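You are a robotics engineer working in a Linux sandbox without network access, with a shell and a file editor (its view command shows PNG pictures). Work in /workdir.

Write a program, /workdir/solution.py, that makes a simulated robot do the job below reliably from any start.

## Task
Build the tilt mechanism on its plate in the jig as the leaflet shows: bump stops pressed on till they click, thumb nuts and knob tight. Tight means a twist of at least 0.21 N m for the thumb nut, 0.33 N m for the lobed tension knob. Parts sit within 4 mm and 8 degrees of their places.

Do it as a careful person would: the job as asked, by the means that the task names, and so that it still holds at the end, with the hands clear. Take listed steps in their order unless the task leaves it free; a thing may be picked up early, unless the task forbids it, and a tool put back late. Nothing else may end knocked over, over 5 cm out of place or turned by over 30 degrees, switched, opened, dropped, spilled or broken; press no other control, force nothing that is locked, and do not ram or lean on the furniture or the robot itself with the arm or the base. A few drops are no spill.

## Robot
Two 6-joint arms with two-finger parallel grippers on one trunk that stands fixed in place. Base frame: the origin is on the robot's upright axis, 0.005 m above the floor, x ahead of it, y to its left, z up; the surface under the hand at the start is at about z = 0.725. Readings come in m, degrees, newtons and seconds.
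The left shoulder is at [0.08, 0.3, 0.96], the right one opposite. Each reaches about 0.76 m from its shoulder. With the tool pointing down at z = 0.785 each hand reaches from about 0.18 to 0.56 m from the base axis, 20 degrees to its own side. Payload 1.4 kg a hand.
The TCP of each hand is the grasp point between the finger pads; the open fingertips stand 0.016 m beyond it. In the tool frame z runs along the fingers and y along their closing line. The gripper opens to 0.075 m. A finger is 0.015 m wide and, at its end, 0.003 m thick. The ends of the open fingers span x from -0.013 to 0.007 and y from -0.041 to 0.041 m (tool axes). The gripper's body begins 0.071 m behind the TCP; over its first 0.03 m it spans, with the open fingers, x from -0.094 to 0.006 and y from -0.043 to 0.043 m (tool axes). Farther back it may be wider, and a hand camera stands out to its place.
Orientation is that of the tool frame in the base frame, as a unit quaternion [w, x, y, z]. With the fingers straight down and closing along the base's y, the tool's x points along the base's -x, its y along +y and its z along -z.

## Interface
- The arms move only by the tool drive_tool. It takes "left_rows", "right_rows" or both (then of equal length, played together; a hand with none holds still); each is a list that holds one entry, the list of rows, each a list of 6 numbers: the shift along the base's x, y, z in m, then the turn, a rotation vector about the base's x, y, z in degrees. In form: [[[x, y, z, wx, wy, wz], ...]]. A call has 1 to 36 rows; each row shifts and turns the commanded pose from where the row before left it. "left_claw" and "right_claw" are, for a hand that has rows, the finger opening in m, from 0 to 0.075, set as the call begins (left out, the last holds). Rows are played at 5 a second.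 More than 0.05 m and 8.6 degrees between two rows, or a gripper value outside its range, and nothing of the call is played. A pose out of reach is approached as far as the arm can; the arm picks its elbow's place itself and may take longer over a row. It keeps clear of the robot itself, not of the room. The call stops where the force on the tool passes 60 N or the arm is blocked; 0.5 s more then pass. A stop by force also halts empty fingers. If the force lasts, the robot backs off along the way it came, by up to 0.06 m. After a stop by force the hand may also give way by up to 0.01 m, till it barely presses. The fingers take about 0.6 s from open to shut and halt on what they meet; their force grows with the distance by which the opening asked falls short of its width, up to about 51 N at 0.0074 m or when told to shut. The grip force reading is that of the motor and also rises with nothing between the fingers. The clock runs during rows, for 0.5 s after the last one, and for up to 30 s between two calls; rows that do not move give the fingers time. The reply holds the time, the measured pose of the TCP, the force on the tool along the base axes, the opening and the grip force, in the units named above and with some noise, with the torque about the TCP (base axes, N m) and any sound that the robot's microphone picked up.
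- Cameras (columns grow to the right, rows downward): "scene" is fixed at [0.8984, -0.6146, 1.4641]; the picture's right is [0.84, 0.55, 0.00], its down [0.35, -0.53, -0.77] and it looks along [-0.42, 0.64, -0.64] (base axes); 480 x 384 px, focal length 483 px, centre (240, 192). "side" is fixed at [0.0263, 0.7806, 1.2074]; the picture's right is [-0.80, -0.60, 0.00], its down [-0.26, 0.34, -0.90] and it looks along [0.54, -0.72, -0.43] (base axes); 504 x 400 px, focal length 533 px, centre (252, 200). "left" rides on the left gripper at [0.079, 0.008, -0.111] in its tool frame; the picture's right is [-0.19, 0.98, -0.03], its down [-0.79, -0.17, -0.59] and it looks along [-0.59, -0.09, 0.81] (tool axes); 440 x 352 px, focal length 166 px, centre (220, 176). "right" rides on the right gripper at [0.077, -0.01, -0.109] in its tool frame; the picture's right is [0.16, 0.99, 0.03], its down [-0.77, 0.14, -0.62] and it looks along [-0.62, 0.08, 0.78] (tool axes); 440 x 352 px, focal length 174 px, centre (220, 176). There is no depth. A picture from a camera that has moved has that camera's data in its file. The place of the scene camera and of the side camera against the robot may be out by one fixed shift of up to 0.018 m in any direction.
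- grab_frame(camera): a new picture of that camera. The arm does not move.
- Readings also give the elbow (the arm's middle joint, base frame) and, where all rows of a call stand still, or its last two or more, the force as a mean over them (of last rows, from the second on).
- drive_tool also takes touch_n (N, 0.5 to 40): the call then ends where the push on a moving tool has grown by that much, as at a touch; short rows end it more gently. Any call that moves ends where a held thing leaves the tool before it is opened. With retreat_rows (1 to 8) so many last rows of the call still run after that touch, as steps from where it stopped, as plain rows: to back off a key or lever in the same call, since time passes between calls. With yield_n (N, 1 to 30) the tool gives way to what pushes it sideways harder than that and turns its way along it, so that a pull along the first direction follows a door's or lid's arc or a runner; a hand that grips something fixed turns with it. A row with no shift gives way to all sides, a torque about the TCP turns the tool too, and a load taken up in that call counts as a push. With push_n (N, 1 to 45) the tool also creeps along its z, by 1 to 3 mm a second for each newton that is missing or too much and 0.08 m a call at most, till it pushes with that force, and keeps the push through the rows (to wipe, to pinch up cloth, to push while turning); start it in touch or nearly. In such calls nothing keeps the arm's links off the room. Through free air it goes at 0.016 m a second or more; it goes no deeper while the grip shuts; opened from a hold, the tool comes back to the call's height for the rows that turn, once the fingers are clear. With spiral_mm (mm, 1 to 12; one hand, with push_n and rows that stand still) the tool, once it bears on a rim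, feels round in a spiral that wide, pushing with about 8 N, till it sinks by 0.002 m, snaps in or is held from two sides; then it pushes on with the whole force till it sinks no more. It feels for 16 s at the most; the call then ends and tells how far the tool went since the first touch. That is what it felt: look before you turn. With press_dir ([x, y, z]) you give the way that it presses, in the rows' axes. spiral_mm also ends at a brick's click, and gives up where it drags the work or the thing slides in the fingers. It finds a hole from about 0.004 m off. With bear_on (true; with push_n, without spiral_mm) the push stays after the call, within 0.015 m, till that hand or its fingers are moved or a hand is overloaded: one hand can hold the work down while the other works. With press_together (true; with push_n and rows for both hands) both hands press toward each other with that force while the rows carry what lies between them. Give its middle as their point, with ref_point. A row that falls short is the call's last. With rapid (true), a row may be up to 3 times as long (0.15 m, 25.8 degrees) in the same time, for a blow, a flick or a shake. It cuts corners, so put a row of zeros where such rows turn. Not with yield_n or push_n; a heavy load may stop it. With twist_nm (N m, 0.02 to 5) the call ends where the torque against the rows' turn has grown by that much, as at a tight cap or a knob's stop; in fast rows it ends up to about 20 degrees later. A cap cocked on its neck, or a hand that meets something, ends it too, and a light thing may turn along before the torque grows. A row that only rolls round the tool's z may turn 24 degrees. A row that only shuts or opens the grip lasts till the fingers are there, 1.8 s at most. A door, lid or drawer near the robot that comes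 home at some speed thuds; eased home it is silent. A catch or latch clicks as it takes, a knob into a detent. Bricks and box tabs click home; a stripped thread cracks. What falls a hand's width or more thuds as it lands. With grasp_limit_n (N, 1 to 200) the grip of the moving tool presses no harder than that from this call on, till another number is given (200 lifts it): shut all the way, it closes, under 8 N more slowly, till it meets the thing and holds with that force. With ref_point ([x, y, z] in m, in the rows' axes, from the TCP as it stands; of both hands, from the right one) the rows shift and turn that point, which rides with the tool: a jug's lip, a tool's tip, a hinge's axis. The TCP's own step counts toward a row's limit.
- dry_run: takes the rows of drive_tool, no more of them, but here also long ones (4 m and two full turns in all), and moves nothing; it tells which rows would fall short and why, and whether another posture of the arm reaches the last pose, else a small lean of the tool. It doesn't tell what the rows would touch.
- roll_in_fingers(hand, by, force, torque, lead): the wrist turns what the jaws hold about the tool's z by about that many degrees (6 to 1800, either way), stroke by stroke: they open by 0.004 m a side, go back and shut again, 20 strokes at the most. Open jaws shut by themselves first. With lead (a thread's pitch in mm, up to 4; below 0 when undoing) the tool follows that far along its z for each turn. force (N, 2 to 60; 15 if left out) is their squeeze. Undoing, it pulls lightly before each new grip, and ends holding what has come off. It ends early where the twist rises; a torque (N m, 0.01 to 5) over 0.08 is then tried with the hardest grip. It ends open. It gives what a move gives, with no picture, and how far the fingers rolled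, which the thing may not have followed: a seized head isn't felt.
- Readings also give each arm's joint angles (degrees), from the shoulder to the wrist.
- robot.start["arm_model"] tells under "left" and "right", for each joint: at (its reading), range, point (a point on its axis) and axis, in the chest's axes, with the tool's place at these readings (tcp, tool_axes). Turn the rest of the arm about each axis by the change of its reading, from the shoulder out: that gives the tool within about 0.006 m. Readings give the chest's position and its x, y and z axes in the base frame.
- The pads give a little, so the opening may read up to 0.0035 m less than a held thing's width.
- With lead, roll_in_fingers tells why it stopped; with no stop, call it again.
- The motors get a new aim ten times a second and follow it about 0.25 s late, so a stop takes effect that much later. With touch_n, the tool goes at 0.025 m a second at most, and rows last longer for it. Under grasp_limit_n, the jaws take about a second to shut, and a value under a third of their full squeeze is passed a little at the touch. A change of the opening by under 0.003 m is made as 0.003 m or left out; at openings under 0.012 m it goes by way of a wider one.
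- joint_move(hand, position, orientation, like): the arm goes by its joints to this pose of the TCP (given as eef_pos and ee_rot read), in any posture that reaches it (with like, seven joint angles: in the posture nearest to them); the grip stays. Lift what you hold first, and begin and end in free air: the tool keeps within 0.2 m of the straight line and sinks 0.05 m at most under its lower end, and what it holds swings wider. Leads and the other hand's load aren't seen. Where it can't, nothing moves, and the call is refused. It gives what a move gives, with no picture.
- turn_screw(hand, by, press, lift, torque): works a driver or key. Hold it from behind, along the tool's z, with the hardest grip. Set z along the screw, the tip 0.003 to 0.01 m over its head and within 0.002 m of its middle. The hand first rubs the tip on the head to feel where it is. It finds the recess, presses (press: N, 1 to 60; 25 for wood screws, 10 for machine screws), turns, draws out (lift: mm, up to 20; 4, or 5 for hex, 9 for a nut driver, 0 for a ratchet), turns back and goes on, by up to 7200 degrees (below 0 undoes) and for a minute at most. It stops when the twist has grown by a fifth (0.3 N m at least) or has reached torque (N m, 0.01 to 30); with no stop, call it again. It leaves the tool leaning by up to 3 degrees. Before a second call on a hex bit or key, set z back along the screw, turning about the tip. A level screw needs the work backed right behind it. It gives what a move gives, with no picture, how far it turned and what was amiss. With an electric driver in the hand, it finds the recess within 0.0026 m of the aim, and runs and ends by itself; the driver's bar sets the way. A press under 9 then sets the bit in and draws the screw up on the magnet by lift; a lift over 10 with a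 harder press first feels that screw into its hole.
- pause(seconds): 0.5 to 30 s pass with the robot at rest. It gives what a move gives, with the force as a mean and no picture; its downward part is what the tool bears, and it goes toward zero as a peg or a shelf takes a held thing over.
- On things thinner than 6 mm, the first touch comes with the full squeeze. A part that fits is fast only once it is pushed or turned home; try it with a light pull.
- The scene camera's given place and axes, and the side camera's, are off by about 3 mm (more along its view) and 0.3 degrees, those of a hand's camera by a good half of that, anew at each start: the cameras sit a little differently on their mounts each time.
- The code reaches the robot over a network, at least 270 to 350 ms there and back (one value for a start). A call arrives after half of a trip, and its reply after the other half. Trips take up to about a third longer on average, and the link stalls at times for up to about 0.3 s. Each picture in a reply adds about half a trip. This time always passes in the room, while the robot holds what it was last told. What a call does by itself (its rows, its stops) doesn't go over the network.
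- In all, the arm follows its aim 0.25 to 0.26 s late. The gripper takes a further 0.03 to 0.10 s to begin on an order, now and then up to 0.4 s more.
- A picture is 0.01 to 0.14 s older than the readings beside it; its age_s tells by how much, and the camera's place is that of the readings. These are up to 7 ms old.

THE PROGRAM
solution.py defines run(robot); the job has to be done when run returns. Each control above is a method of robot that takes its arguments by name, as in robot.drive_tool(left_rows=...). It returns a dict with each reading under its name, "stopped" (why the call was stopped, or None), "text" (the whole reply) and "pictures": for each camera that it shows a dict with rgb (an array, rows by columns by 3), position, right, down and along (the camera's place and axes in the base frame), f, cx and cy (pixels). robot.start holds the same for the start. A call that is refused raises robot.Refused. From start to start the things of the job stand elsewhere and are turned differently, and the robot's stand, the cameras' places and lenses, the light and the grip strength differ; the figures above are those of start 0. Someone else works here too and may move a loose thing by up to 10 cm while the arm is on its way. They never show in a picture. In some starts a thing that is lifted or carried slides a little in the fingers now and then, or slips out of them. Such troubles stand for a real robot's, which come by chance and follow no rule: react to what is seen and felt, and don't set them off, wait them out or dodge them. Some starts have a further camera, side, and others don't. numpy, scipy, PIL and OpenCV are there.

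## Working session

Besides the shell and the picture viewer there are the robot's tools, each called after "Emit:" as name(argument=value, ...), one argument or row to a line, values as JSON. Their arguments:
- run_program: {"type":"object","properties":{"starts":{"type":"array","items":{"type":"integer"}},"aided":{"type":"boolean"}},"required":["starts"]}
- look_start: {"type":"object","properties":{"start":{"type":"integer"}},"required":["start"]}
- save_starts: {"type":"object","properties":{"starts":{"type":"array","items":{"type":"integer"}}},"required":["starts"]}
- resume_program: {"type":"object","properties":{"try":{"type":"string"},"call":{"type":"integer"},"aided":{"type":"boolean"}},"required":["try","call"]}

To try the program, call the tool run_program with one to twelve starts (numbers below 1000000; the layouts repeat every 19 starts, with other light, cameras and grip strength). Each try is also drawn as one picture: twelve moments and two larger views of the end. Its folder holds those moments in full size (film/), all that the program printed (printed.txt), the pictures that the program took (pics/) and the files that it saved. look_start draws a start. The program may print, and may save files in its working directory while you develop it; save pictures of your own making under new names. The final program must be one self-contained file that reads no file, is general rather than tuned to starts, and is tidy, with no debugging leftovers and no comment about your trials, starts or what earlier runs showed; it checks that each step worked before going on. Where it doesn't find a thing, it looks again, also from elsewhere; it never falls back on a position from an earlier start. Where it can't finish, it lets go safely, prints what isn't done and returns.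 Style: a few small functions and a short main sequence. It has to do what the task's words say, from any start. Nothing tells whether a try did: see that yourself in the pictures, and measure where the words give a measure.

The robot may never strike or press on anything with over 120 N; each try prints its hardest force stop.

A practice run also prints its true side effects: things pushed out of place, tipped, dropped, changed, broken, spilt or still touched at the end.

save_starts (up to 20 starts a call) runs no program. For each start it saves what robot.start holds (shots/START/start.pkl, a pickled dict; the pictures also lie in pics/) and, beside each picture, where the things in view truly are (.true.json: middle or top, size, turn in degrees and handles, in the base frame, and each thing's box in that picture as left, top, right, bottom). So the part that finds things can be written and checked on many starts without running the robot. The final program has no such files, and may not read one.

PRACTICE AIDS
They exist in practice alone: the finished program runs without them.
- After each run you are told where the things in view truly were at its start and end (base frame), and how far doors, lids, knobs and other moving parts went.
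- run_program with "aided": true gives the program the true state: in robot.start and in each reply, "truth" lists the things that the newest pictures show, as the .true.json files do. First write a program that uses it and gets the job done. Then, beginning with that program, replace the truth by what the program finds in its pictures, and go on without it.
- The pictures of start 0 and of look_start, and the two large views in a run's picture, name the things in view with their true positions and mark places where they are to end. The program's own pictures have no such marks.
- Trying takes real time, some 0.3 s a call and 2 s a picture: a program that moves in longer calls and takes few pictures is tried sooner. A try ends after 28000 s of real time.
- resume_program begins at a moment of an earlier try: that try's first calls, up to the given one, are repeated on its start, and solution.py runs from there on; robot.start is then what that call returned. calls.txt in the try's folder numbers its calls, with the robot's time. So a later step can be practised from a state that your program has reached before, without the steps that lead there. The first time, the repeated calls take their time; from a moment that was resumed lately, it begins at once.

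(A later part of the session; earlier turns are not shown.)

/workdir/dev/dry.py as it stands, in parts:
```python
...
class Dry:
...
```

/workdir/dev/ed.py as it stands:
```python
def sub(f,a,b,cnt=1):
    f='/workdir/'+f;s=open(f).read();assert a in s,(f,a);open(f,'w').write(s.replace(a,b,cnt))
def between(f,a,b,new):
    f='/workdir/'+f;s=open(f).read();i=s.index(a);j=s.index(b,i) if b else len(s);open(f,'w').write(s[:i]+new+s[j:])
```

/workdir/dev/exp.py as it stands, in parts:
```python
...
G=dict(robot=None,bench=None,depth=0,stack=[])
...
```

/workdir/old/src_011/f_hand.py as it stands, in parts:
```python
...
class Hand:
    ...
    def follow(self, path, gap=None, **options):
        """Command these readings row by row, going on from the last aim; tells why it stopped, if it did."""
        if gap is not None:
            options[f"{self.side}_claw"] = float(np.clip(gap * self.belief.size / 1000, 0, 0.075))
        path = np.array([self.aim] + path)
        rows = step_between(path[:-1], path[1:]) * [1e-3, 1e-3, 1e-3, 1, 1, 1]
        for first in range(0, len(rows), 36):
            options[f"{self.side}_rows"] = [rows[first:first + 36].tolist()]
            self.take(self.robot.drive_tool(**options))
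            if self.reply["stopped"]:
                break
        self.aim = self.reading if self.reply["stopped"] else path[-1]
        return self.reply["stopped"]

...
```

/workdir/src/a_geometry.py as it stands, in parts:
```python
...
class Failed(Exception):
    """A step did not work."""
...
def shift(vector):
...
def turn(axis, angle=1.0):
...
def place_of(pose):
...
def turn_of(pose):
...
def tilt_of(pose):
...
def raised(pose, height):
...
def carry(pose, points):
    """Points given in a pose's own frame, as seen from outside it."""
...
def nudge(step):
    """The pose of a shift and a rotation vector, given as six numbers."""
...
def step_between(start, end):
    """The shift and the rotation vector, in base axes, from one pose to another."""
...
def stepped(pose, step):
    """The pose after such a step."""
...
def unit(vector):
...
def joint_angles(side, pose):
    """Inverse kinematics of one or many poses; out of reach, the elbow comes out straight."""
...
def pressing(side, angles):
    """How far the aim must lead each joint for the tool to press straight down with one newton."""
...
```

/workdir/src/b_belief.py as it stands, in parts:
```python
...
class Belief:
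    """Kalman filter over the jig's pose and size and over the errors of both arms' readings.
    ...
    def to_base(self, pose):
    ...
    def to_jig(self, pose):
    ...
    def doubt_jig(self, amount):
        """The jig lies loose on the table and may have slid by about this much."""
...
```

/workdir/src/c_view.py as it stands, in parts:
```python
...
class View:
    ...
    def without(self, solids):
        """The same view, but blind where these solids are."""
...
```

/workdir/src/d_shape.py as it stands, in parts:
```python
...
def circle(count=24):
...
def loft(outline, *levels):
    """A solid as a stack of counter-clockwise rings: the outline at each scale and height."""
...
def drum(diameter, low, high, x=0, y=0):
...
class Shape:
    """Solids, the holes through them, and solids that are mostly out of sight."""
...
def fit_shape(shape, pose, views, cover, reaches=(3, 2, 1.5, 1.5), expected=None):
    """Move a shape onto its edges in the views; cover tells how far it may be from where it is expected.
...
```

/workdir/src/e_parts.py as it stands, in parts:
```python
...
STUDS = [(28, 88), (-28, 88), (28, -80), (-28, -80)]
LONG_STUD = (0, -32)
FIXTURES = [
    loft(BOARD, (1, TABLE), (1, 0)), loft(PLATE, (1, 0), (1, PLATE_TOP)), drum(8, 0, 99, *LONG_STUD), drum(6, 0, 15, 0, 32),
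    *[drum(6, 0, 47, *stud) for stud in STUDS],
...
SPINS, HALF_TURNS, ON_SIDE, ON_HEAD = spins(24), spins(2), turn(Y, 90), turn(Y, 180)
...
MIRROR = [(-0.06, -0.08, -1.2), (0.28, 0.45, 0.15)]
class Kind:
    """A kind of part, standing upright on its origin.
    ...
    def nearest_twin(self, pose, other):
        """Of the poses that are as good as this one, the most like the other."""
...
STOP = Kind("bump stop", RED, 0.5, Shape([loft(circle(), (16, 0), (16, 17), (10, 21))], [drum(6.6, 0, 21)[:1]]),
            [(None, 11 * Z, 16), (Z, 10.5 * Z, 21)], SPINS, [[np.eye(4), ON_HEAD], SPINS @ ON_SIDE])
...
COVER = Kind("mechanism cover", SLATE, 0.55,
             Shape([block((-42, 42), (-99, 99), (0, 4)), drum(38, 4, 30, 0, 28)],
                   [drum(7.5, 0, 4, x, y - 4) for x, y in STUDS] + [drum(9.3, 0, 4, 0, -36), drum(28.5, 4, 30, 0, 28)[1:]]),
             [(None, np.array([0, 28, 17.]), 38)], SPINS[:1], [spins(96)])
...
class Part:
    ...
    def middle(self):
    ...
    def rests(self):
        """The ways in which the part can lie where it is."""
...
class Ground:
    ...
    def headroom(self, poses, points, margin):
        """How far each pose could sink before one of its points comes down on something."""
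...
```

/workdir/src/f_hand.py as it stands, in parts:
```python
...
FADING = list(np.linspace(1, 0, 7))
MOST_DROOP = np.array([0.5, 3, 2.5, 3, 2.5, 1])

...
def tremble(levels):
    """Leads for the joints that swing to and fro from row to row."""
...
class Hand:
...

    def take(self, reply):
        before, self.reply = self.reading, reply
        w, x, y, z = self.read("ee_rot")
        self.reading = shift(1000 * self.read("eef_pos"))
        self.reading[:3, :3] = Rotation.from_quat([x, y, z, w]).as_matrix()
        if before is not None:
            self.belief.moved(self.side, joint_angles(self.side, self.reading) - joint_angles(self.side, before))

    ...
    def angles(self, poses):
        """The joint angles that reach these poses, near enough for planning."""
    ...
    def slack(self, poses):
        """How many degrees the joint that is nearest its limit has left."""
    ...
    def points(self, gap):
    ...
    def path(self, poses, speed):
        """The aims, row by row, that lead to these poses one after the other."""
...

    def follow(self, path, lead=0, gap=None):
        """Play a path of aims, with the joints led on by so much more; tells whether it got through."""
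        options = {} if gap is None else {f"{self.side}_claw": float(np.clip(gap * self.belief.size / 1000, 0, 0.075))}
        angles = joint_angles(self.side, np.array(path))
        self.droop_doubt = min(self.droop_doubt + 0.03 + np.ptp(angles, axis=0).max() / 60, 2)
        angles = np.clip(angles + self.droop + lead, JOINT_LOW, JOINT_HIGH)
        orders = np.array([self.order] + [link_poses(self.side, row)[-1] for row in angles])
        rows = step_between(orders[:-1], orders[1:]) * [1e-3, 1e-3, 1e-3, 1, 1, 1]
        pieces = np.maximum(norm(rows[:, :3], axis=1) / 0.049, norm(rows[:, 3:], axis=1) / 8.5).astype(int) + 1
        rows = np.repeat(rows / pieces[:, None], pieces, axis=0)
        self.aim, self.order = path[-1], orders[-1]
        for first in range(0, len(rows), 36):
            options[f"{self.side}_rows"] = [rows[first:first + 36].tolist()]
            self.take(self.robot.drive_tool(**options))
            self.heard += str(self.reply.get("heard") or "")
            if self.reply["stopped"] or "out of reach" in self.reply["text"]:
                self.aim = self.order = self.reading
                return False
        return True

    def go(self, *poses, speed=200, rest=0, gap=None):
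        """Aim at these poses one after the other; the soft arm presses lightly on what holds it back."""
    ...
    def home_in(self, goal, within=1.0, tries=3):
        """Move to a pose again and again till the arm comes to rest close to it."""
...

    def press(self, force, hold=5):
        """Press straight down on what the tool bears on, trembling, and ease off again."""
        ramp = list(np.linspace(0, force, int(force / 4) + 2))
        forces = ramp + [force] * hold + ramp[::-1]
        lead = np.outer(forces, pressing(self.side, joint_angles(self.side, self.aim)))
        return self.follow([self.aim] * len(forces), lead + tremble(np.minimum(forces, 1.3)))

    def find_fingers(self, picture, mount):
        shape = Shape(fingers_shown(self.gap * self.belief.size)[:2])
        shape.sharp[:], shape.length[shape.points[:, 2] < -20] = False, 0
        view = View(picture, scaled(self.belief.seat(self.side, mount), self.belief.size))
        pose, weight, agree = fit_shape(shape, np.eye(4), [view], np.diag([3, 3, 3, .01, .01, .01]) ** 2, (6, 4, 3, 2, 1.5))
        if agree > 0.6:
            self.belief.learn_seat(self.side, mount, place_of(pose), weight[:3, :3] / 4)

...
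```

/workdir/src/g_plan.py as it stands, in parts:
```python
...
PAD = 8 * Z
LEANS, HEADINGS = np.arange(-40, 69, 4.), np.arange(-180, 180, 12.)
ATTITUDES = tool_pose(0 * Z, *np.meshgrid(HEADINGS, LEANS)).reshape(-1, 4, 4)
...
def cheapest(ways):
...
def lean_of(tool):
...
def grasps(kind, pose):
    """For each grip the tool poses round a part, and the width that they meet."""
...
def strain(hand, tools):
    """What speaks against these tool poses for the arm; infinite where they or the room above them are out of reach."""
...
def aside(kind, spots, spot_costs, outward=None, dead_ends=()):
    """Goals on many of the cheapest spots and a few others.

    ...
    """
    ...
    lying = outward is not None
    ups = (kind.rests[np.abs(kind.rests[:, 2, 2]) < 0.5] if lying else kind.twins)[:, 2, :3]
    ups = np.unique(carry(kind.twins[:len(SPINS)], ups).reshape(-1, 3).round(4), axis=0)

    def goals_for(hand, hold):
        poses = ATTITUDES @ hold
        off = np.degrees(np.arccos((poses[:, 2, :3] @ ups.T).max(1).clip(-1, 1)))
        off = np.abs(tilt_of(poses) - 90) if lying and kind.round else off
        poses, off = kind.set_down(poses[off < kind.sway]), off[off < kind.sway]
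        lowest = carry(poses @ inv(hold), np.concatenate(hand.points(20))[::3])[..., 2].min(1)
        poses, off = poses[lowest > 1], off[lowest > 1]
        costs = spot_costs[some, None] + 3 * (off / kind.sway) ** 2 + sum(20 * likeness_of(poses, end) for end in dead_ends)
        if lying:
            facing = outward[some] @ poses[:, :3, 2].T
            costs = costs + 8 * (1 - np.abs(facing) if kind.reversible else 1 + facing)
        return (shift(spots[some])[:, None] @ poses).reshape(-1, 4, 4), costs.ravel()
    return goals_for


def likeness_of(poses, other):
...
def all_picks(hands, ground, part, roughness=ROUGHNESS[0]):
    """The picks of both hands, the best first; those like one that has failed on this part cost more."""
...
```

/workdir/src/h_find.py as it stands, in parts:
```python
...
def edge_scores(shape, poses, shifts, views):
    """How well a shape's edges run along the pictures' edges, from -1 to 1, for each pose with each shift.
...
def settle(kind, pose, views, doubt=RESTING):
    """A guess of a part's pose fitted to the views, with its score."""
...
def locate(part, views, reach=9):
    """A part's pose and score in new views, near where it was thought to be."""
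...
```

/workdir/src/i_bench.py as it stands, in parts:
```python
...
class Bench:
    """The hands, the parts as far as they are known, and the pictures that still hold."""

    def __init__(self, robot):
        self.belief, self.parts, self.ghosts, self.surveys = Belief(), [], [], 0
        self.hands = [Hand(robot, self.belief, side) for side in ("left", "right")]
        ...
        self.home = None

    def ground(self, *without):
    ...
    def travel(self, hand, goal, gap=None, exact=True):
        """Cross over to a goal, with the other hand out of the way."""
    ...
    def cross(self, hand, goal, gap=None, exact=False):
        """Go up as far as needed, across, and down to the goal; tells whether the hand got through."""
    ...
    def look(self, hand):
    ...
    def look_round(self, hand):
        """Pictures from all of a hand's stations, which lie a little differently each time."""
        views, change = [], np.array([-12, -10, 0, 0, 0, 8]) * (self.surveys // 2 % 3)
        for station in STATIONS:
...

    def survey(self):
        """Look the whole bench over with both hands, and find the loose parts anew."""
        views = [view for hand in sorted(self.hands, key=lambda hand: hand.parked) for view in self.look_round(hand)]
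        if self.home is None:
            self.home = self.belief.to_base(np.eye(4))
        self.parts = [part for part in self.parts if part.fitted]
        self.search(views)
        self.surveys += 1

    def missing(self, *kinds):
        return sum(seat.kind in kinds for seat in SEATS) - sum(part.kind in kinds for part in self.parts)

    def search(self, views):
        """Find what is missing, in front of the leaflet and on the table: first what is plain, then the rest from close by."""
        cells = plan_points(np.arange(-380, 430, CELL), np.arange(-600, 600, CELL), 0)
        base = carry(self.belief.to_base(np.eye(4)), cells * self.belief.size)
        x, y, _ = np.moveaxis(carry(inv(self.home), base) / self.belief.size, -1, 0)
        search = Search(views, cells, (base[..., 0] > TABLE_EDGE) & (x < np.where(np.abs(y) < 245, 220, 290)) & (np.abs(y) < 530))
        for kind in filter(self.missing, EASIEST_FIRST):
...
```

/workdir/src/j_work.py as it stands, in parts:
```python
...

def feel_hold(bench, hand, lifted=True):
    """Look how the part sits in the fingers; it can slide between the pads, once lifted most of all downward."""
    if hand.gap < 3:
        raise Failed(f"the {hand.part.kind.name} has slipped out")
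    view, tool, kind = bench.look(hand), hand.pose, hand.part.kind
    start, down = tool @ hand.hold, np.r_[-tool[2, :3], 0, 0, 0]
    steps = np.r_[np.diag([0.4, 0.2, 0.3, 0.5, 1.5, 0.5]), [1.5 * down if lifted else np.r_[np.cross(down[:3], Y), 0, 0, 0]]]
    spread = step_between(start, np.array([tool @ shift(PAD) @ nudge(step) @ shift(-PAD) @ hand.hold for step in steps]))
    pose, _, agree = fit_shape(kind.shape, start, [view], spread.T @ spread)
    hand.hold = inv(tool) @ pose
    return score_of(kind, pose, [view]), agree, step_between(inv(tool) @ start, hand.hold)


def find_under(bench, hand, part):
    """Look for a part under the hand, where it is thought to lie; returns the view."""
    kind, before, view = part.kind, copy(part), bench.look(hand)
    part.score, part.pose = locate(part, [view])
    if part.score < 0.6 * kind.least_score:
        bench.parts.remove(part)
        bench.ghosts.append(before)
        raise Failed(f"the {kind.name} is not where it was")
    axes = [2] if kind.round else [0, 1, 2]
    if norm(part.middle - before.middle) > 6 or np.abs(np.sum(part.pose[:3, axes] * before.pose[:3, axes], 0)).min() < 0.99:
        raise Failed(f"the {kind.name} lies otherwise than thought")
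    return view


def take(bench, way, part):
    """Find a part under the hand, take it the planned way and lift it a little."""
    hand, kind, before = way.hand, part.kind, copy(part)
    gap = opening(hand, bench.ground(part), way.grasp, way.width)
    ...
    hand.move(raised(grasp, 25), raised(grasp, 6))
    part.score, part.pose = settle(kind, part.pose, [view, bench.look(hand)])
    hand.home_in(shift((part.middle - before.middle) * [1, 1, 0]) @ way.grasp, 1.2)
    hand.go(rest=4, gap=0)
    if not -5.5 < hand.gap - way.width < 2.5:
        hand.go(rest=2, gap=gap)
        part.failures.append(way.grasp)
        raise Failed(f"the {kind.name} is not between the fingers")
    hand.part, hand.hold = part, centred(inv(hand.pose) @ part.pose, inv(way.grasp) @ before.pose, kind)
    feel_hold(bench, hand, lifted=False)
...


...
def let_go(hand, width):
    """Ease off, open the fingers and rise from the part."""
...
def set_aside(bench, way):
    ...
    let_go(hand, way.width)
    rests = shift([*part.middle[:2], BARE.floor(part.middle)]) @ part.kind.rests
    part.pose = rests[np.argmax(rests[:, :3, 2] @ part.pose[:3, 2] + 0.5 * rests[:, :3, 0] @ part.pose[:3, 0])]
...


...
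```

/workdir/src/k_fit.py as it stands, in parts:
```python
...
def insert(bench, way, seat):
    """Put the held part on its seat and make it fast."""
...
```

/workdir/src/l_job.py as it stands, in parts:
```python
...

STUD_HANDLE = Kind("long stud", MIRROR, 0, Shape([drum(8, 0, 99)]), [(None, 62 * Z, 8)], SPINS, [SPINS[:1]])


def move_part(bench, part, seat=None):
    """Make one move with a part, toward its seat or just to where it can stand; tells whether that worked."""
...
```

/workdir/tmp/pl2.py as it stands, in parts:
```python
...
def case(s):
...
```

```bash
cd /workdir && python3 - <<'E'
import sys;sys.path.insert(0,'dev')
from ed import *
sub('src/g_plan.py',"kind.rests[np.abs(kind.rests[:, 2, 2]) < 0.5]","kind.rests[kind.rests[:, 2, 2] < 0.5]")
sub('src/g_plan.py',"off = np.abs(tilt_of(poses) - 90) if lying and kind.round else off","off = np.minimum(off, np.abs(tilt_of(poses) - 90)) if lying and kind.round else off")
sub('src/g_plan.py',"else 1 + facing)\n","else 1 + facing) + 25 * (tilt_of(poses) > 135)\n")
E
cat > tmp/q.py <<'E'
from pl2 import *
for s in(801,841,876):
  B,part,seat,r,up=case(s);G=B.ground(part);h=min(B.hands,key=lambda h:norm(part.middle-h.shoulder));print(r,B.belief.mean[:5],place_of(h.mount))
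  for tools,w in grasps(part.kind,part.pose):
    for off in(-8,8):
      t=shift(off*np.cross(tools[:,:3,1],Z))@tools
      for T in t[(h.slack(t)>-7)&(lean_of(t)<62)]:
        tips,rest=h.points(w+10);print(w,off,'lean %.0f slack %.1f'%(lean_of(T),h.slack(T)),h.angles(T).round(),'room %.1f %.1f'%(G.headroom(T,tips,1),G.headroom(T,rest,3)))
print([[j['range'] for j in Dry(0).start['arm_model']['left']['joints']]])
E
cd tmp && python3 q.py; python3 pl2.py l 738 252
```

```text
697.3903538547404 [398.     0.   737.4    8.26   0.97] [  84.86   -2.62 -107.72]
16 -8 lean 48 slack -3.8 [26. 91. 18. 23.  7.  6.] room -2.4 -4.0
16 -8 lean 52 slack 17.6 [26. 82. 40.  7.  7.  6.] room -2.2 -13.9
16 -8 lean 56 slack 27.2 [26. 79. 49. -3.  8.  5.] room -1.9 -25.1
16 -8 lean 60 slack 34.0 [ 26.  77.  56. -13.   8.   5.] room -1.7 -36.3
16 8 lean 56 slack 13.6 [26. 85. 36.  4.  7.  5.] room -1.9 -25.1
16 8 lean 60 slack 23.4 [26. 82. 45. -7.  8.  5.] room -1.7 -36.3
698.0876219145658 [398.     0.   737.73  -1.69   0.98] [  82.73    4.59 -108.42]
30 -8 lean 56 slack 14.4 [-12.  84.  36.   7.  23.  17.] room -2.7 -9.9
30 -8 lean 60 slack 23.4 [-11.  82.  45.  -4.  25.  15.] room -2.5 -20.7
30 8 lean 60 slack 9.2 [-12.  88.  31.   4.  24.  15.] room -2.5 -20.7
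702.4039526962276 [398.     0.   740.16   5.27   0.99] [  79.88    7.4  -111.35]
738 stop[135.2 371.5  10.5] t180 h-154 s1.00 [-0.  0. -1.] r454 ['l c32.9 w16 l4>-4 t172', 'r c32.7 w21 l-0>-8 t172', 'l c33.4 w21 l-0>-4 t176', 'r c37.2 w16 l-0>8 t172', 'l c43.0 w21 l-0>-12 t168', 'l c39.7 w16 l-0>-4 t176', 'LOOP'] 107s
252 stop[-134.6  397.7   -1.5] t180 h159 s1.00 [-0.  0. -1.] r187 ['l c34.9 w16 l-20>-12 t172', 'l c32.6 w21 l4>-4 t172', 'l c33.4 w16 l-0>-8 t172', 'r c33.4 w16 l-0>4 t176', 'r c44.4 w21 l24>12 t168', 'r c44.0 w16 l4>20 t164', 'LOOP'] 97sTraceback (most recent call last):
  File "/workdir/tmp/q.py", line 9, in <module>
    print([[j['range'] for j in Dry(0).start['arm_model']['left']['joints']]])
                                ~~~~~~~~~~~~~~~~~~~~~~~~~~~~~~~~~^^^^^^^^^^
KeyError: 'joints'
```

```bash
cd /workdir && python3 - <<'E'
import sys;sys.path.insert(0,'dev')
from ed import *
between('src/g_plan.py',"        lowest = carry(poses @ inv(hold)","        if lying:",'''        drops = np.maximum(1 - carry(poses @ inv(hold), np.concatenate(hand.points(20)))[..., 2].min(1), 0)
        poses, costs = raised(poses, drops), 3 * (off / kind.sway) ** 2 + np.where(drops < 1 + 4 * lying, drops / 2, np.inf)
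        costs = spot_costs[some, None] + costs + sum(20 * likeness_of(poses, end) for end in dead_ends)
''')
sub('src/g_plan.py',"LEANS, HEADINGS = np.arange(-40, 69, 4.), np","LEANS, HEADINGS = np.r_[-40:44:4., 44:66:2.], np")
E
python3 tmp/pl2.py l 738 252 243 81 612 801 841; (timeout 500 python3 tmp/pl2.py 920 1220 >tmp/o0 2>&1 &  timeout 500 python3 tmp/pl2.py 921 1220 > tmp/o1 2>&1; wait); cat tmp/o0 tmp/o1 | grep -v "l56>-34"
```

```text
738 stop[135.2 371.5  10.5] t180 h-154 s1.00 [-0.  0. -1.] r454 ['l c31.5 w16 l40>-36 t104', 'l c4.3 w16 l44>-36 t10', 'l c1.1 w21 l-0>-0 t0'] 10s
252 stop[-134.6  397.7   -1.5] t180 h159 s1.00 [-0.  0. -1.] r187 ['l c8.7 w16 l-20>54 t106', 'r c3.2 w16 l50>-36 t4', 'r c0.8 w16 l-0>-0 t0'] 3s
243 stop[135.3 339.5  10.5] t180 h-76 s1.00 [-0.  0. -1.] r463 ['l c6.0 w16 l54>-28 t98', 'l c4.0 w16 l50>-32 t8', 'l c0.8 w21 l4>4 t0'] 7s
81 stop[366.6  88.4  -1.5] t180 h-20 s1.00 [-0.  0. -1.] r696 ['l c6.8 w16 l54>-24 t102', 'l c3.6 w16 l-32>52 t6', 'l c0.6 w16 l4>4 t0'] 3s
612 stop[ 341.2 -220.8   -4. ] t90 h39 s1.00 [-1.  0.  0.] r703 ['NONE'] 0s
801 stop[303.7 -59.4  -4. ] t90 h-172 s1.00 [-1.  0.  0.] r697 ['NONE'] 0s
841 sleeve[333.5 109.1  -5. ] t90 h-129 s1.00 [-1.  0.  0.] r698 ['NONE'] 0s
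935 disc[306.7 -28.5  -8. ] t0 h113 s1.00 [0. 0. 1.] r699 ['NONE'] 0s
1159 knob[374.2  97.    4. ] t180 h-28 s1.00 [-0.  0. -1.] r704 ['l c38.6 w43 l56>46 t170', 'l c2.7 w48 l56>-32 t92', 'r c2.7 w48 l48>-40 t2', 'r c0.1 w43 l-0>-0 t0'] 15s
```

```bash
cd /workdir && cat solution.py; dev/lg 014_start7 0 999 | tail -32; dev/lg 013_start7 262 279
```

```text
import sys;sys.path.insert(0,'/workdir/dev')
from exp import *
def tr(B,h):
    B.look(h);say([(t['name'],t['centre']) for t in G['robot'].truth if 'stop' in t['name'] or 'jig' in t['name'] or 'plate' in t['name']])
def run(robot):
    B=begin(robot,'013_start7/ck_s0');h=B.hands[0];seat=SEATS[0]
    try:
        tr(B,h);say(G['robot'].truth[:2])
        top=raised(h.pose,0)@shift(carry(inv(h.pose),carry(seat.pose,21*Z))-16.5*Z)
        h.move(raised(top,25),gap=0);h.home_in(raised(top,4));h.go(raised(top,-3),speed=10)
        P=pressing(h.side,joint_angles(h.side,h.aim));last=0
        for f in (5,10,20,30,40,50,60,70,30,0):
            if not h.follow([h.aim]*8,np.outer(np.r_[np.linspace(last,f,5),[f]*3],P)): break
            last=f;say('   asked',f,h.read('ft_torque'))
            if f in(20,50): tr(B,h)
        h.go(raised(top,25));tr(B,h)
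    except BaseException: say(traceback.format_exc())
 280 596 look 163 [0 0.07 0.03 0 -0.02 0.02]
 281 599 l glide 7r [30.6 -30.7 66.6] err [0.5 1.5 0.1 0 0 0.1] F [-11 6 -0] gap 0.0 
 282 602 l glide 9r [30.1 -32.4 47.6] err [0 -0.2 2.1 0 0.1 0] F [-5 4 0] gap 0.0 
 283 604 l glide 7r [29 -32.7 43.9] err [-1.1 -0.6 -1.6 0 0.1 0] F [-3 0 0] gap 0.0 
 284 607 l glide 7r [30.9 -32.7 47.3] err [0.8 -0.5 1.8 -0.2 -0.1 0.1] F [10 -7 -2] gap 0.0 
 285 609 l go 6r [30.2 -32.5 43.5] err [0.2 -0.3 5 -0.1 0.1 0.1] F [-2 1 1] gap 0.0 
 286 611 l run 8r [30.2 -32 42.8] err [0.1 0.1 4.3 -0.1 -0.2 0] F [0 0 7] gap 0.0 
 287 614 l run 8r [30 -31.8 41.7] err [-0.1 0.3 3.2 0.2 0 0] F [0 0 11] gap 0.0 
 288 616 l run 8r [29.8 -31.4 39.9] err [-0.2 0.6 1.4 0.4 0.1 0] F [0 -1 19] gap 0.0 
 289 616 look 137 [-0.73 -0.53 3.84 -0.43 -0.25 -0.03]
 290 619 l run 8r [27.2 -31 37.6] err [-2.9 2.7 -4.7 0.8 0.4 0] F [-1 1 28] gap 0.0 
 291 622 l run 8r [25.4 -29.6 32.7] err [-4.6 3.9 -9.2 1.2 0.8 0] F [1 0 38] gap 0.0 heard: snap
 292 624 l run 8r [24.9 -29.3 30] err [-5.2 3.9 -11.4 1.6 1 0] F [-6 3 47] gap 0.0 
 293 624 look 51 [5.12 3.04 1.55 -0.11 -0.26 1.16]
 294 627 l run 8r [31.6 -28.4 49.5] err [-3 -0.5 8 -0.7 0.7 0.1] F [-2 2 3] gap 0.0 stopped in row 7 (left hand): the force on the tool passed its limit at 61 N (the readings are from after 
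 295 628 l go 1r [30.4 -24.8 45] err [0.3 7.3 -21.5 2.4 -0.6 0.3] F [-7 6 0] gap 0.0 
 296 628 look 137 [-3.82 -3.05 -1.78 0.1 0.03 -1.09]
 262 544 l land 9r [30.2 -32 28.9] err [0.5 0.2 0.3 -0.1 0 0] F [2 -1 0] gap 14.8 part [30.4 -31.8 9.3] t0.1 
 263 546 l land 6r [30.8 -32.1 24.8] err [1.1 0.1 5.2 -0.2 -0.1 -0.2] F [1 -2 2] gap 14.8 part [31.1 -32 5.2] t0.2 
 264 550 l press15 15r [30.2 -32.8 24.3] err [0.5 -0.6 4.7 -0.4 0.3 -0.2] F [-1 2 1] gap 14.8 part [30.4 -32.7 4.7] t0.5 
 265 554 l press22 19r [30 -32.6 24.4] err [0.3 -0.4 4.8 -0.4 0 0.2] F [-4 3 2] gap 14.8 part [30.3 -32.6 4.7] t0.4 
 266 554 look 118 [-0.48 0.13 0.22 0 -0.04 0.02]
 266 554 < feel_hold (0.48 0.72 [0.08 0 -0.28 0.02 0.45 0])
 266 554 > let_go left 16
 267 556 l go 1r [29.8 -32.4 25.7] err [0.1 0.1 2 0 0.1 -0.1] F [-2 2 0] gap 14.8 
 268 558 l go 3r [30.3 -31.8 25.6] err [0.6 0.7 1.9 0 0.2 0] F [-2 1 0] gap 24.4 
 269 560 l land 9r [30.7 -31.2 50.3] err [1.1 1.3 0.6 0.1 -0.1 0.3] F [9 -7 -1] gap 24.4 
 270 562 l go 1r [28.6 -31 59.8] err [-1 1.5 -4.9 0.5 0.5 0.2] F [0 -1 -1] gap 40.3 
 270 562 > click_home left Seat(bump stop [30 -32 4])
 271 564 l glide 7r [31.2 -31.8 67.1] err [1.3 0.4 0.6 0.2 -0.1 0] F [1 -1 0] gap 0.0 
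 272 567 l glide 9r [30.7 -32.4 46.3] err [0.8 -0.1 0.8 -0.2 -0.1 0] F [1 -1 1] gap 0.0 
 273 569 l land 9r [33.8 -34 44.2] err [3.9 -1.8 6.7 -0.8 -0.7 0.1] F [10 -7 1] gap 0.0 
 274 574 l press20 19r [33.2 -33.6 44.2] err [3.3 -1.4 6.7 -0.5 -0.4 0.2] F [6 -5 -0] gap 0.0 
 275 580 l press30 23r [31.3 -34.6 43.9] err [1.4 -2.4 6.4 -0.9 -0.2 0.1] F [4 -3 -0] gap 0.0 
 276 586 l press40 29r [31.1 -34.7 43.4] err [1.2 -2.5 6 -1 -0.1 0.2] F [-2 1 1] gap 0.0 
 277 594 l press48 33r [31.3 -34 43.4] err [1.4 -1.8 6 -1 -0.1 0.1] F [-11 6 2] gap 0.0 
 278 596 l go 6r [29.2 -31.4 77.8] err [-0.7 0.8 -3.7 -0.2 0.6 0] F [9 -6 -2] gap 0.0 
 279 596 look 170 [-0.3 -0.65 -0.14 -0.02 -0.1 0.03]
 279 596 < move_part True
 279 596 < fit (stop[30 -32 14.5] t0 h-15 s0.63 [-0.32 0.04 0.95 -2.58 3.39 -0.61])
 279 596 > fit Seat(bump stop [-30 -32 4])
 279 596 > move_part stop[-163.1 88.9 -4.7] t89 h-89 s0.73 Seat(bump stop [-30 -32 4])
 279 596 < plan (Way(right c3.9 w16 at[-163 83 6] lean44 hd-269 ->[130 -382 1] t9) False)
 279 596 > take Way(right c3.9 w16 at[-163 83 6] lean44 hd-269 ->[130 -382 1] t9) stop[-163.1 88.9 -4.7] t89 h-89 s0.73
```

```bash
cd /workdir && python3 - <<'E'
import glob,re
from collections import defaultdict
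O=defaultdict(list)
for f in sorted(glob.glob('runs/013_*/log.txt')):
    on=None
    for l in open(f):
        if '> slide_on' in l or '> start_thread' in l: on=re.search(r'Seat\(([a-z ]+)',l).group(1);n=0;s=l.split()[0]
        elif on and ' go ' in l and 'part' in l: n+=1
        elif on and ('> let_go' in l or '> tighten' in l or 'FAILED' in l): O[on].append('%d'%(n+1)+('(%s@%s)'%(f[14:-8],s) if n>2 else ''));on=None
for k in O: print(k,*O[k])
E
dev/lg 013_start3 497 523 | tail -22
```

```text
bump stop  1 1 7(18@255) 2 1 2 3 1 2 1
saddle bush  1 3 1 2 1 1 1 1 6(7@378)
pivot pin  1 1 1 1
small spring  1 1 12(4@341)
height lever rod  1 1 13(4@441) 12(4@532)
spacer sleeve  5(18@462) 2 2 2 1 1 2 1 2 6(25@324) 2 1 1 12(27@221) 2 1 1 2 1 1 1 1 2 1 1
mechanism cover  1 1 1 1
thumb nut  2 3 3 2 2 2 2 2 2
 512 1061 r land 9r [-0.9 31.2 116.4] err [-0.4 -1.3 -2.2 0.1 -0.1 0] F [-5 -7 -5] gap 36.6 part [-0.3 2.7 91.8] t0.1 
 512 1061 > lower_cover right Seat(mechanism cover [0 4 34])
 513 1064 r land 12r [-1.1 32 78.7] err [-0.6 -0.5 0.1 -0.2 0.1 0.1] F [-2 -2 -4] gap 36.6 part [-0.6 3.4 54.2] t0.2 
 514 1064 look 91 [0.25 0.09 -0.02 -0.04 0.05 0.05]
 514 1064 < feel_hold (0.73 0.54 [0.07 0.09 -0.06 -0.31 0.9 0.3])
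 515 1066 r land 4r [-1.3 32.3 77.7] err [-0.8 0 0.7 -0.2 -0.3 -0.1] F [-5 -6 -4] gap 36.6 part [-0.7 3.9 52.8] t0.4 
 516 1070 r land 11r [-0.5 31.7 62.7] err [0 -0.5 -1.3 0 0 0.2] F [3 4 -4] gap 36.6 part [0.1 3.5 37.7] t0.0 
 517 1072 r land 6r [1.5 32.1 59.1] err [2 -0.1 5.1 -0.3 -0.4 0] F [-5 -6 -2] gap 36.6 part [2.2 3.8 34.3] t0.5 
 518 1072 look 90 [-0.4 0.82 -0.55 0.03 0.14 0.19]
 518 1072 < feel_hold (0.65 0.53 [-0.84 -0.02 -0.36 0.18 -0.08 0.12])
 518 1072 > let_go right 38
 519 1073 r go 1r [-0.1 34.5 60.4] err [-0.7 1.7 2.5 -0.1 -0.1 0.1] F [6 8 -4] gap 36.6 
 520 1075 r go 3r [4.6 33 63.6] err [3.9 0.3 5.7 -0.5 -0.9 -0.1] F [0 2 -2] gap 45.8 
 521 1078 r land 9r [6.3 34.4 99.4] err [5.7 1.6 15.5 0.2 -2.2 0.2] F [0 -1 0] gap 45.8 
 522 1079 r go 1r [3.9 33.8 109.5] err [3.2 1 10.6 -0.1 -1.6 0.2] F [-4 -6 -1] gap 62.2 
 523 1079 look 145 [0.63 -0.8 0.04 -0.03 0.06 -0.04]
 523 1079 < move_part True
 523 1079 < fit (cover[0 4 49] t0 h0 s0.72 [0.88 0.87 0.07 0 -0.07 0.04])
 523 1079 > fit Seat(thumb nut [28 88 38])
 523 1079 > move_part nut[-113.5 -35.7 6.4] t2 h-1 s0.80 Seat(thumb nut [28 88 38])
 523 1079 < plan (Way(left c0.3 w22 at[-114 -36 19] lean-0 hd-156 ->[28 88 38] t0) True)
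 523 1079 > take Way(left c0.3 w22 at[-114 -36 19] lean-0 hd-156 ->[28 88 38] t0) nut[-113.5 -35.7 6.4] t2 h-1 s0.80
```

```bash
cd /workdir && python3 - <<'E'
import sys;sys.path.insert(0,'dev')
from ed import *
# ---- hand
sub('src/f_hand.py','def follow(self, path, lead=0, gap=None):','def follow(self, path, lead=0, gap=None, **options):')
sub('src/f_hand.py','''        options = {} if gap is None else {f"{self.side}_claw": float(np.clip(gap * self.belief.size / 1000, 0, 0.075))}
''','''        if gap is not None:
            options[f"{self.side}_claw"] = float(np.clip(gap * self.belief.size / 1000, 0, 0.075))
''')
between('src/f_hand.py','    def press(self','    def find_fingers','''    def bearing(self, path, forces):
        """The leads for the joints that make the tool press straight down with these forces along a path."""
        return np.reshape(forces, (-1, 1)) * [pressing(self.side, angles) for angles in joint_angles(self.side, np.array(path))]

    def press(self, force, radius=0, shake=1.0):
        """Bear down lightly, rub once round the aim if a radius is given, and press for a moment; the light push stays on."""
        ring = list(shift(loft(circle(16), (2 * radius, 0))[0]) @ self.aim) if radius else []
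        ramp = list(np.linspace(LIGHT, force, int(force / 4) + 1))
        forces = [LIGHT] * len(ring) + ramp + [force] * 3 + ramp[::-1]
        path = ring + [self.aim] * (len(forces) - len(ring))
        return self.follow(path, self.bearing(path, forces) + tremble([shake] * (len(path) - 1) + [0]))

''')
sub('src/f_hand.py','MOST_DROOP =','LIGHT = 2.5\nMOST_DROOP =')
# ---- bench
sub('src/i_bench.py','self.belief, self.parts, self.ghosts, self.surveys = Belief(), [], [], 0','self.belief, self.parts, self.ghosts, self.failures, self.surveys, self.stale = Belief(), [], [], [], 0, True')
sub('src/i_bench.py','"""The hands, the parts as far as they are known, and the pictures that still hold."""','"""The hands and the parts as far as they are known; ghosts are parts that turned out not to be there."""')
between('src/i_bench.py','    def survey(self):','    def missing(','''    def survey(self):
        """Look the whole bench over with both hands, and find the loose parts anew."""
        self.belief.doubt_jig(8)
        views = [view for hand in sorted(self.hands, key=lambda hand: hand.parked) for view in self.look_round(hand)]
        if self.home is None:
            self.home = self.belief.to_base(np.eye(4))
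        self.parts = [part for part in self.parts if part.fitted]
        self.search(views)
        self.ghosts, self.surveys, self.stale = [], self.surveys + 1, False

    def lose(self, part):
        self.parts.remove(part)
        self.stale = True

    def loose(self):
        return [part for part in self.parts if not part.fitted]

''')
sub('src/i_bench.py','(self.surveys // 2 % 3)','(self.surveys % 3)')
# ---- work
between('src/j_work.py','def feel_hold(','def take(','''def feel_hold(bench, hand, lifted=True):
    """Look how the part sits in the fingers; it can slide between the pads, once lifted most of all downward."""
    if hand.gap < 3:
        raise Failed(f"the {hand.part.kind.name} has slipped out")
    view, tool, kind = bench.look(hand).without([LONG_STUD_SOLID]), hand.pose, hand.part.kind
    start, down = tool @ hand.hold, np.r_[-tool[2, :3], 0, 0, 0]
    slides = np.array([x * tool[:3, 0] - z * Z for x in (0, -2, 2, -4, 4) for z in (0, -2, 2, 3.5, 5, 6.5, 8)])
    scores = edge_scores(kind.shape, start[None], slides, [view])[0]
    if scores.max() > scores[0] + 0.15:
        start = shift(slides[scores.argmax()]) @ start
    steps = np.r_[np.diag([0.4, 0.2, 0.3, 0.5, 1.5, 0.5]), [1.5 * down if lifted else np.r_[np.cross(down[:3], Y), 0, 0, 0]]]
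    pad = tool @ shift(PAD)
    spread = step_between(start, np.array([pad @ nudge(step) @ inv(pad) @ start for step in steps]))
    hand.hold = inv(tool) @ fit_shape(kind.shape, start, [view], spread.T @ spread)[0]


def find_under(bench, hand, part):
    """Look for a part under the hand, where it is thought to lie; returns the view."""
    before, view = copy(part), bench.look(hand)
    part.score, part.pose = locate(part, [view])
    if part.score < part.kind.sure_score / 2:
        bench.lose(part)
        bench.ghosts.append(before)
        raise Failed(f"the {part.kind.name} is not where it was")
    if norm(part.middle - before.middle) > 6 or norm(turn_of(part.pose @ inv(before.pose))) > 9:
        raise Failed(f"the {part.kind.name} lies otherwise than thought")
    return view


''')
sub('src/j_work.py','''    if not -5.5 < hand.gap - way.width < 2.5:
        hand.go(rest=2, gap=gap)
        part.failures.append(way.grasp)
''','''    if not (-9.5 if kind is STOP else -5.5) < hand.gap - way.width < 2.5:
        hand.go(rest=2, gap=gap)
''')
sub('src/j_work.py','inv(way.grasp) @ before.pose, kind)','way.hold, kind)')
sub('src/j_work.py','''    part.score, part.pose = settle(kind, part.pose, [view, bench.look(hand)])
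''','''    part.pose = kind.nearest_twin(settle(kind, part.pose, [view, bench.look(hand)])[1], before.pose)
''')
between('src/j_work.py','    rests = shift([*part.middle[:2]',None,'''    rests = np.array([part.kind.nearest_twin(rest, part.pose) for rest in part.rests])
    part.pose = rests[likeness_of(rests, part.pose).argmax()]
    part.score, part.pose = locate(part, [bench.look(hand)])


def put_back(bench, way):
    """Free the hand of a part that could not be fitted; one that has slipped out is to be looked for."""
    hand = way.hand
    if hand.gap > 3 and bench.cross(hand, raised(way.grasp, 15), exact=True):
        hand.go(raised(way.grasp, -1), speed=15)
    else:
        bench.lose(hand.part)
    let_go(hand, way.width)


def slide_jig(bench, *targets):
    """Take the jig by its cover or long stud and slide it to each of these poses in the base frame; only the cover can turn it."""
    belief = bench.belief
    covers = [part for part in bench.parts if part.kind is COVER and part.fitted]
    ways = all_picks(bench.hands, bench.ground(*covers), (covers + [Part(STUD_HANDLE, shift([*LONG_STUD, 0]))])[0])
    way = cheapest(way._replace(cost=way.cost + strain(way.hand, belief.to_jig(np.array(targets)) @ way.grasp).sum()) for way in ways)
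    hand = way.hand
    if not hand:
        raise Failed("the jig can't be reached")
    bench.travel(hand, raised(way.grasp, 50), way.width + 24)
    bench.look(hand)
    hand.home_in(way.grasp, 1.5)
    hand.go(rest=3, gap=0)
    for target in targets:
        for _ in range(9):
            step, before = step_between(np.eye(4), belief.to_jig(target)) * [1, 1, 0, 0, 0, len(covers)], hand.pose
            if norm(step[:3]) < 5:
                break
            lead = place_of(belief.tool(hand.side, hand.aim) - before) + unit(step[:3]) * min(norm(step[:3]), 50)
            goal = stepped(before, np.r_[lead, step[3:].clip(-6, 6)])
            hand.go(shift(place_of(goal)) @ turn(Z, turn_of(goal @ inv(way.grasp))[2]) @ shift(-place_of(way.grasp)) @ way.grasp, speed=30, rest=2)
            belief.mean[[0, 1, 3]] += step_between(belief.to_base(before), belief.to_base(hand.pose))[[0, 1, 5]]
            belief.doubt_jig(5)
            bench.look(hand)
        hand.go(hand.pose, speed=60)
    let_go(hand, way.width + 16)
    belief.doubt_jig(3)
    bench.look(hand)
''')
sub('src/j_work.py','def feel_hold(','''STUD_HANDLE = Kind("long stud", MIRROR, 0, Shape([drum(8, 0, 99)]), [(None, 62 * Z, 8)], SPINS, [SPINS[:1]])


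def feel_hold(''')
sub('src/e_parts.py','''LONG_STUD = (0, -32)
''','''LONG_STUD = (0, -32)
LONG_STUD_SOLID = drum(8, 0, 99, *LONG_STUD)
''')
sub('src/e_parts.py','PLATE_TOP)), drum(8, 0, 99, *LONG_STUD),','PLATE_TOP)), LONG_STUD_SOLID,')
E
dev/lg 013_start3 125 146 | grep -A40 slide_jig | head -40; dev/lg 013_start7 160 192 | grep -A40 slide_jig | head -30
```

```text
 128 252 > slide_jig stud[0 -32 49.5] t0 h0 s1.00 ((398 0))
 129 257 l glide 16r [-1.3 -29.6 119.7] err [0.9 0.7 0.2 0.1 -0.1 -0.2] F [-3 2 -1] gap 32.0 
 130 257 look 190 [-0.23 -0.84 0.06 0.1 -0.01 -0.05]
 131 261 l glide 12r [-3.9 -29.7 66.7] err [-1.7 0.7 -2.8 0.1 0.3 0.1] F [-1 1 -1] gap 32.0 
 132 263 l glide 7r [-0.9 -30.5 68.1] err [1.3 -0.1 -1.4 0.1 0.1 0] F [2 -2 -1] gap 32.0 
 133 266 l glide 7r [-2 -29.5 68.6] err [0.2 0.9 -0.9 0.1 0.1 -0.1] F [-11 7 0] gap 32.0 
 134 268 l go 4r [-0.7 -31.2 71.7] err [1.5 -0.9 2.1 -0.2 -0.2 -0.2] F [-2 1 1] gap 7.4 
 135 274 l go 24r [-92.5 -71.6 71.7] err [21.9 1.1 2.2 -1.6 -3 2] F [5 1 -2] gap 7.5 
 136 274 look 175 [8.9 11.46 0.24 0.05 -0.05 -6.92]
 137 276 l go 7r [-19.1 -31 71.7] err [21.2 -2.2 1.8 -2.2 -2.9 2] F [5 0 -0] gap 7.4 
 138 276 look 172 [0.25 0.72 -0.02 0.06 -0.05 -0.4]
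 139 278 l go 3r [0.2 -30.1 71.8] err [1.7 0.6 0.2 -0.2 -0.4 0.2] F [3 -3 -1] gap 7.4 
 139 278 > let_go left 24
 140 279 l go 1r [1.6 -29.1 71.4] err [1.4 1 0.6 0 0 0.1] F [3 -2 0] gap 7.4 
 141 281 l go 3r [1.4 -29.3 71.5] err [1.2 0.8 0.7 0.1 0 0.3] F [0 -1 0] gap 32.0 
 142 284 l land 9r [-0.6 -30.2 97.3] err [-0.7 -0.1 0.5 0.1 -0.1 -0.1] F [-5 7 0] gap 32.0 
 143 285 l go 1r [-0.4 -28.3 105.9] err [-0.6 1.8 -5.9 0.4 0.2 0.1] F [0 0 -2] gap 48.2 
 144 285 look 191 [-2.04 -0.84 0.14 -0.01 0.11 -0.45]
 144 285 > survey 
 162 335 > slide_jig stud[0 -32 49.5] t0 h0 s1.00 ((372 0) (398 0))
 163 349 l cross 14r [-310.1 545.5 200] err [-0.9 -1.2 -1.7 0 0.5 0.1] F [-2 -2 -2] gap 33.9 
 164 354 r glide 24r [-0.2 -33.4 117] err [-0.2 -1.4 -3 0.1 0.3 0.1] F [2 1 -1] gap 32.4 
 165 354 look 183 [-0.3 -0.4 0.11 -0.04 -0.03 -0.09]
 166 358 r glide 11r [0.9 -31.8 70.1] err [0.9 0.2 0.1 0.1 -0.1 0] F [0 0 -0] gap 32.4 
 167 360 r go 4r [0.3 -31.9 71] err [0.3 0 1.1 0 0.2 -0.1] F [1 0 -0] gap 7.4 
 168 367 r go 33r [-123.9 58.9 74] err [20.5 -16.7 4 -2.8 -3.2 -0.1] F [6 -2 -0] gap 7.6 
 169 367 look 96 [-6.16 0.29 -1.07 -0.13 0.2 -2.16]
 170 371 r go 9r [-22.5 -17.1 72.9] err [22.2 -21.1 4.2 -3.2 -3.3 -0.5] F [5 -3 -0] gap 7.6 
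 171 371 look 100 [-0.88 -0.01 -0.33 0.01 0.09 -0.14]
 172 373 r go 5r [-2.1 -34.2 72.9] err [2.2 -2.5 0.3 -0.3 -0.2 0.1] F [2 0 -1] gap 7.6 
 173 376 r go 8r [4.6 -35.6 70.3] err [-15.7 -10.1 -2.5 -2 3.2 -0.2] F [-5 -4 -0] gap 7.6 
 174 376 look 167 [2.48 3.49 0.5 0.05 0.01 0.72]
 175 379 r go 8r [3.7 -30.5 74.1] err [-30.4 -21.3 0.2 -5 5.6 -0.5] F [-8 -5 2] gap 7.6 
 176 379 look 124 [2.52 0.1 0.55 -0.05 -0.11 0.14]
 177 382 r go 8r [24.1 -20 72.8] err [-25.2 -21.3 -1.5 -5.1 4.4 -1.4] F [-8 -5 0] gap 7.6 
 178 382 look 136 [2.09 0.93 0.28 -0.13 -0.04 2.93]
 179 384 r go 5r [-0.6 -30.4 71.7] err [-17.8 -21.6 -2.4 -5.2 3.2 -1.4] F [-1 0 0] gap 7.6 
 180 384 look 159 [-0.9 0.26 -0.19 -0.07 -0.01 0.01]
 181 387 r go 5r [-2.4 -28.8 71.2] err [-13.3 -19.1 -2.5 -4.7 2.4 -1.1] F [2 2 -1] gap 7.4 
 182 387 look 176 [-1.35 0.89 0.2 -0.04 -0.03 -0.16]
 183 389 r go 3r [-1.5 -30.1 70.9] err [-8.3 -17.7 -3 -4 1.9 -0.7] F [2 1 1] gap 7.4 
 184 389 look 179 [0.1 -1.01 -0.03 -0.07 -0.03 -0.1]
 185 391 r go 3r [-1.1 -30.8 70.8] err [-4 -15 -3 -3.2 1.4 -0.1] F [2 1 -1] gap 7.6 
 186 391 look 180 [-0.04 0.38 -0.03 -0.04 -0.02 0.03]
 187 393 r go 3r [-1 -32 70.5] err [-0.3 -1.3 -0.2 -0.2 0.1 0.2] F [2 1 -0] gap 7.6 
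 187 393 > let_go right 24
 188 394 r go 1r [-0.6 -32.1 70.6] err [0.4 0 1 0.2 0 0.1] F [3 2 1] gap 7.6 
 189 396 r go 3r [-0.8 -32.7 70.5] err [0.2 -0.7 0.9 -0.1 0.1 0.2] F [0 0 1] gap 31.8 
 190 398 r land 9r [-0.9 -31.8 95.4] err [0.1 0.3 -0.1 0.1 -0.2 0.1] F [2 2 -0] gap 31.8 
```

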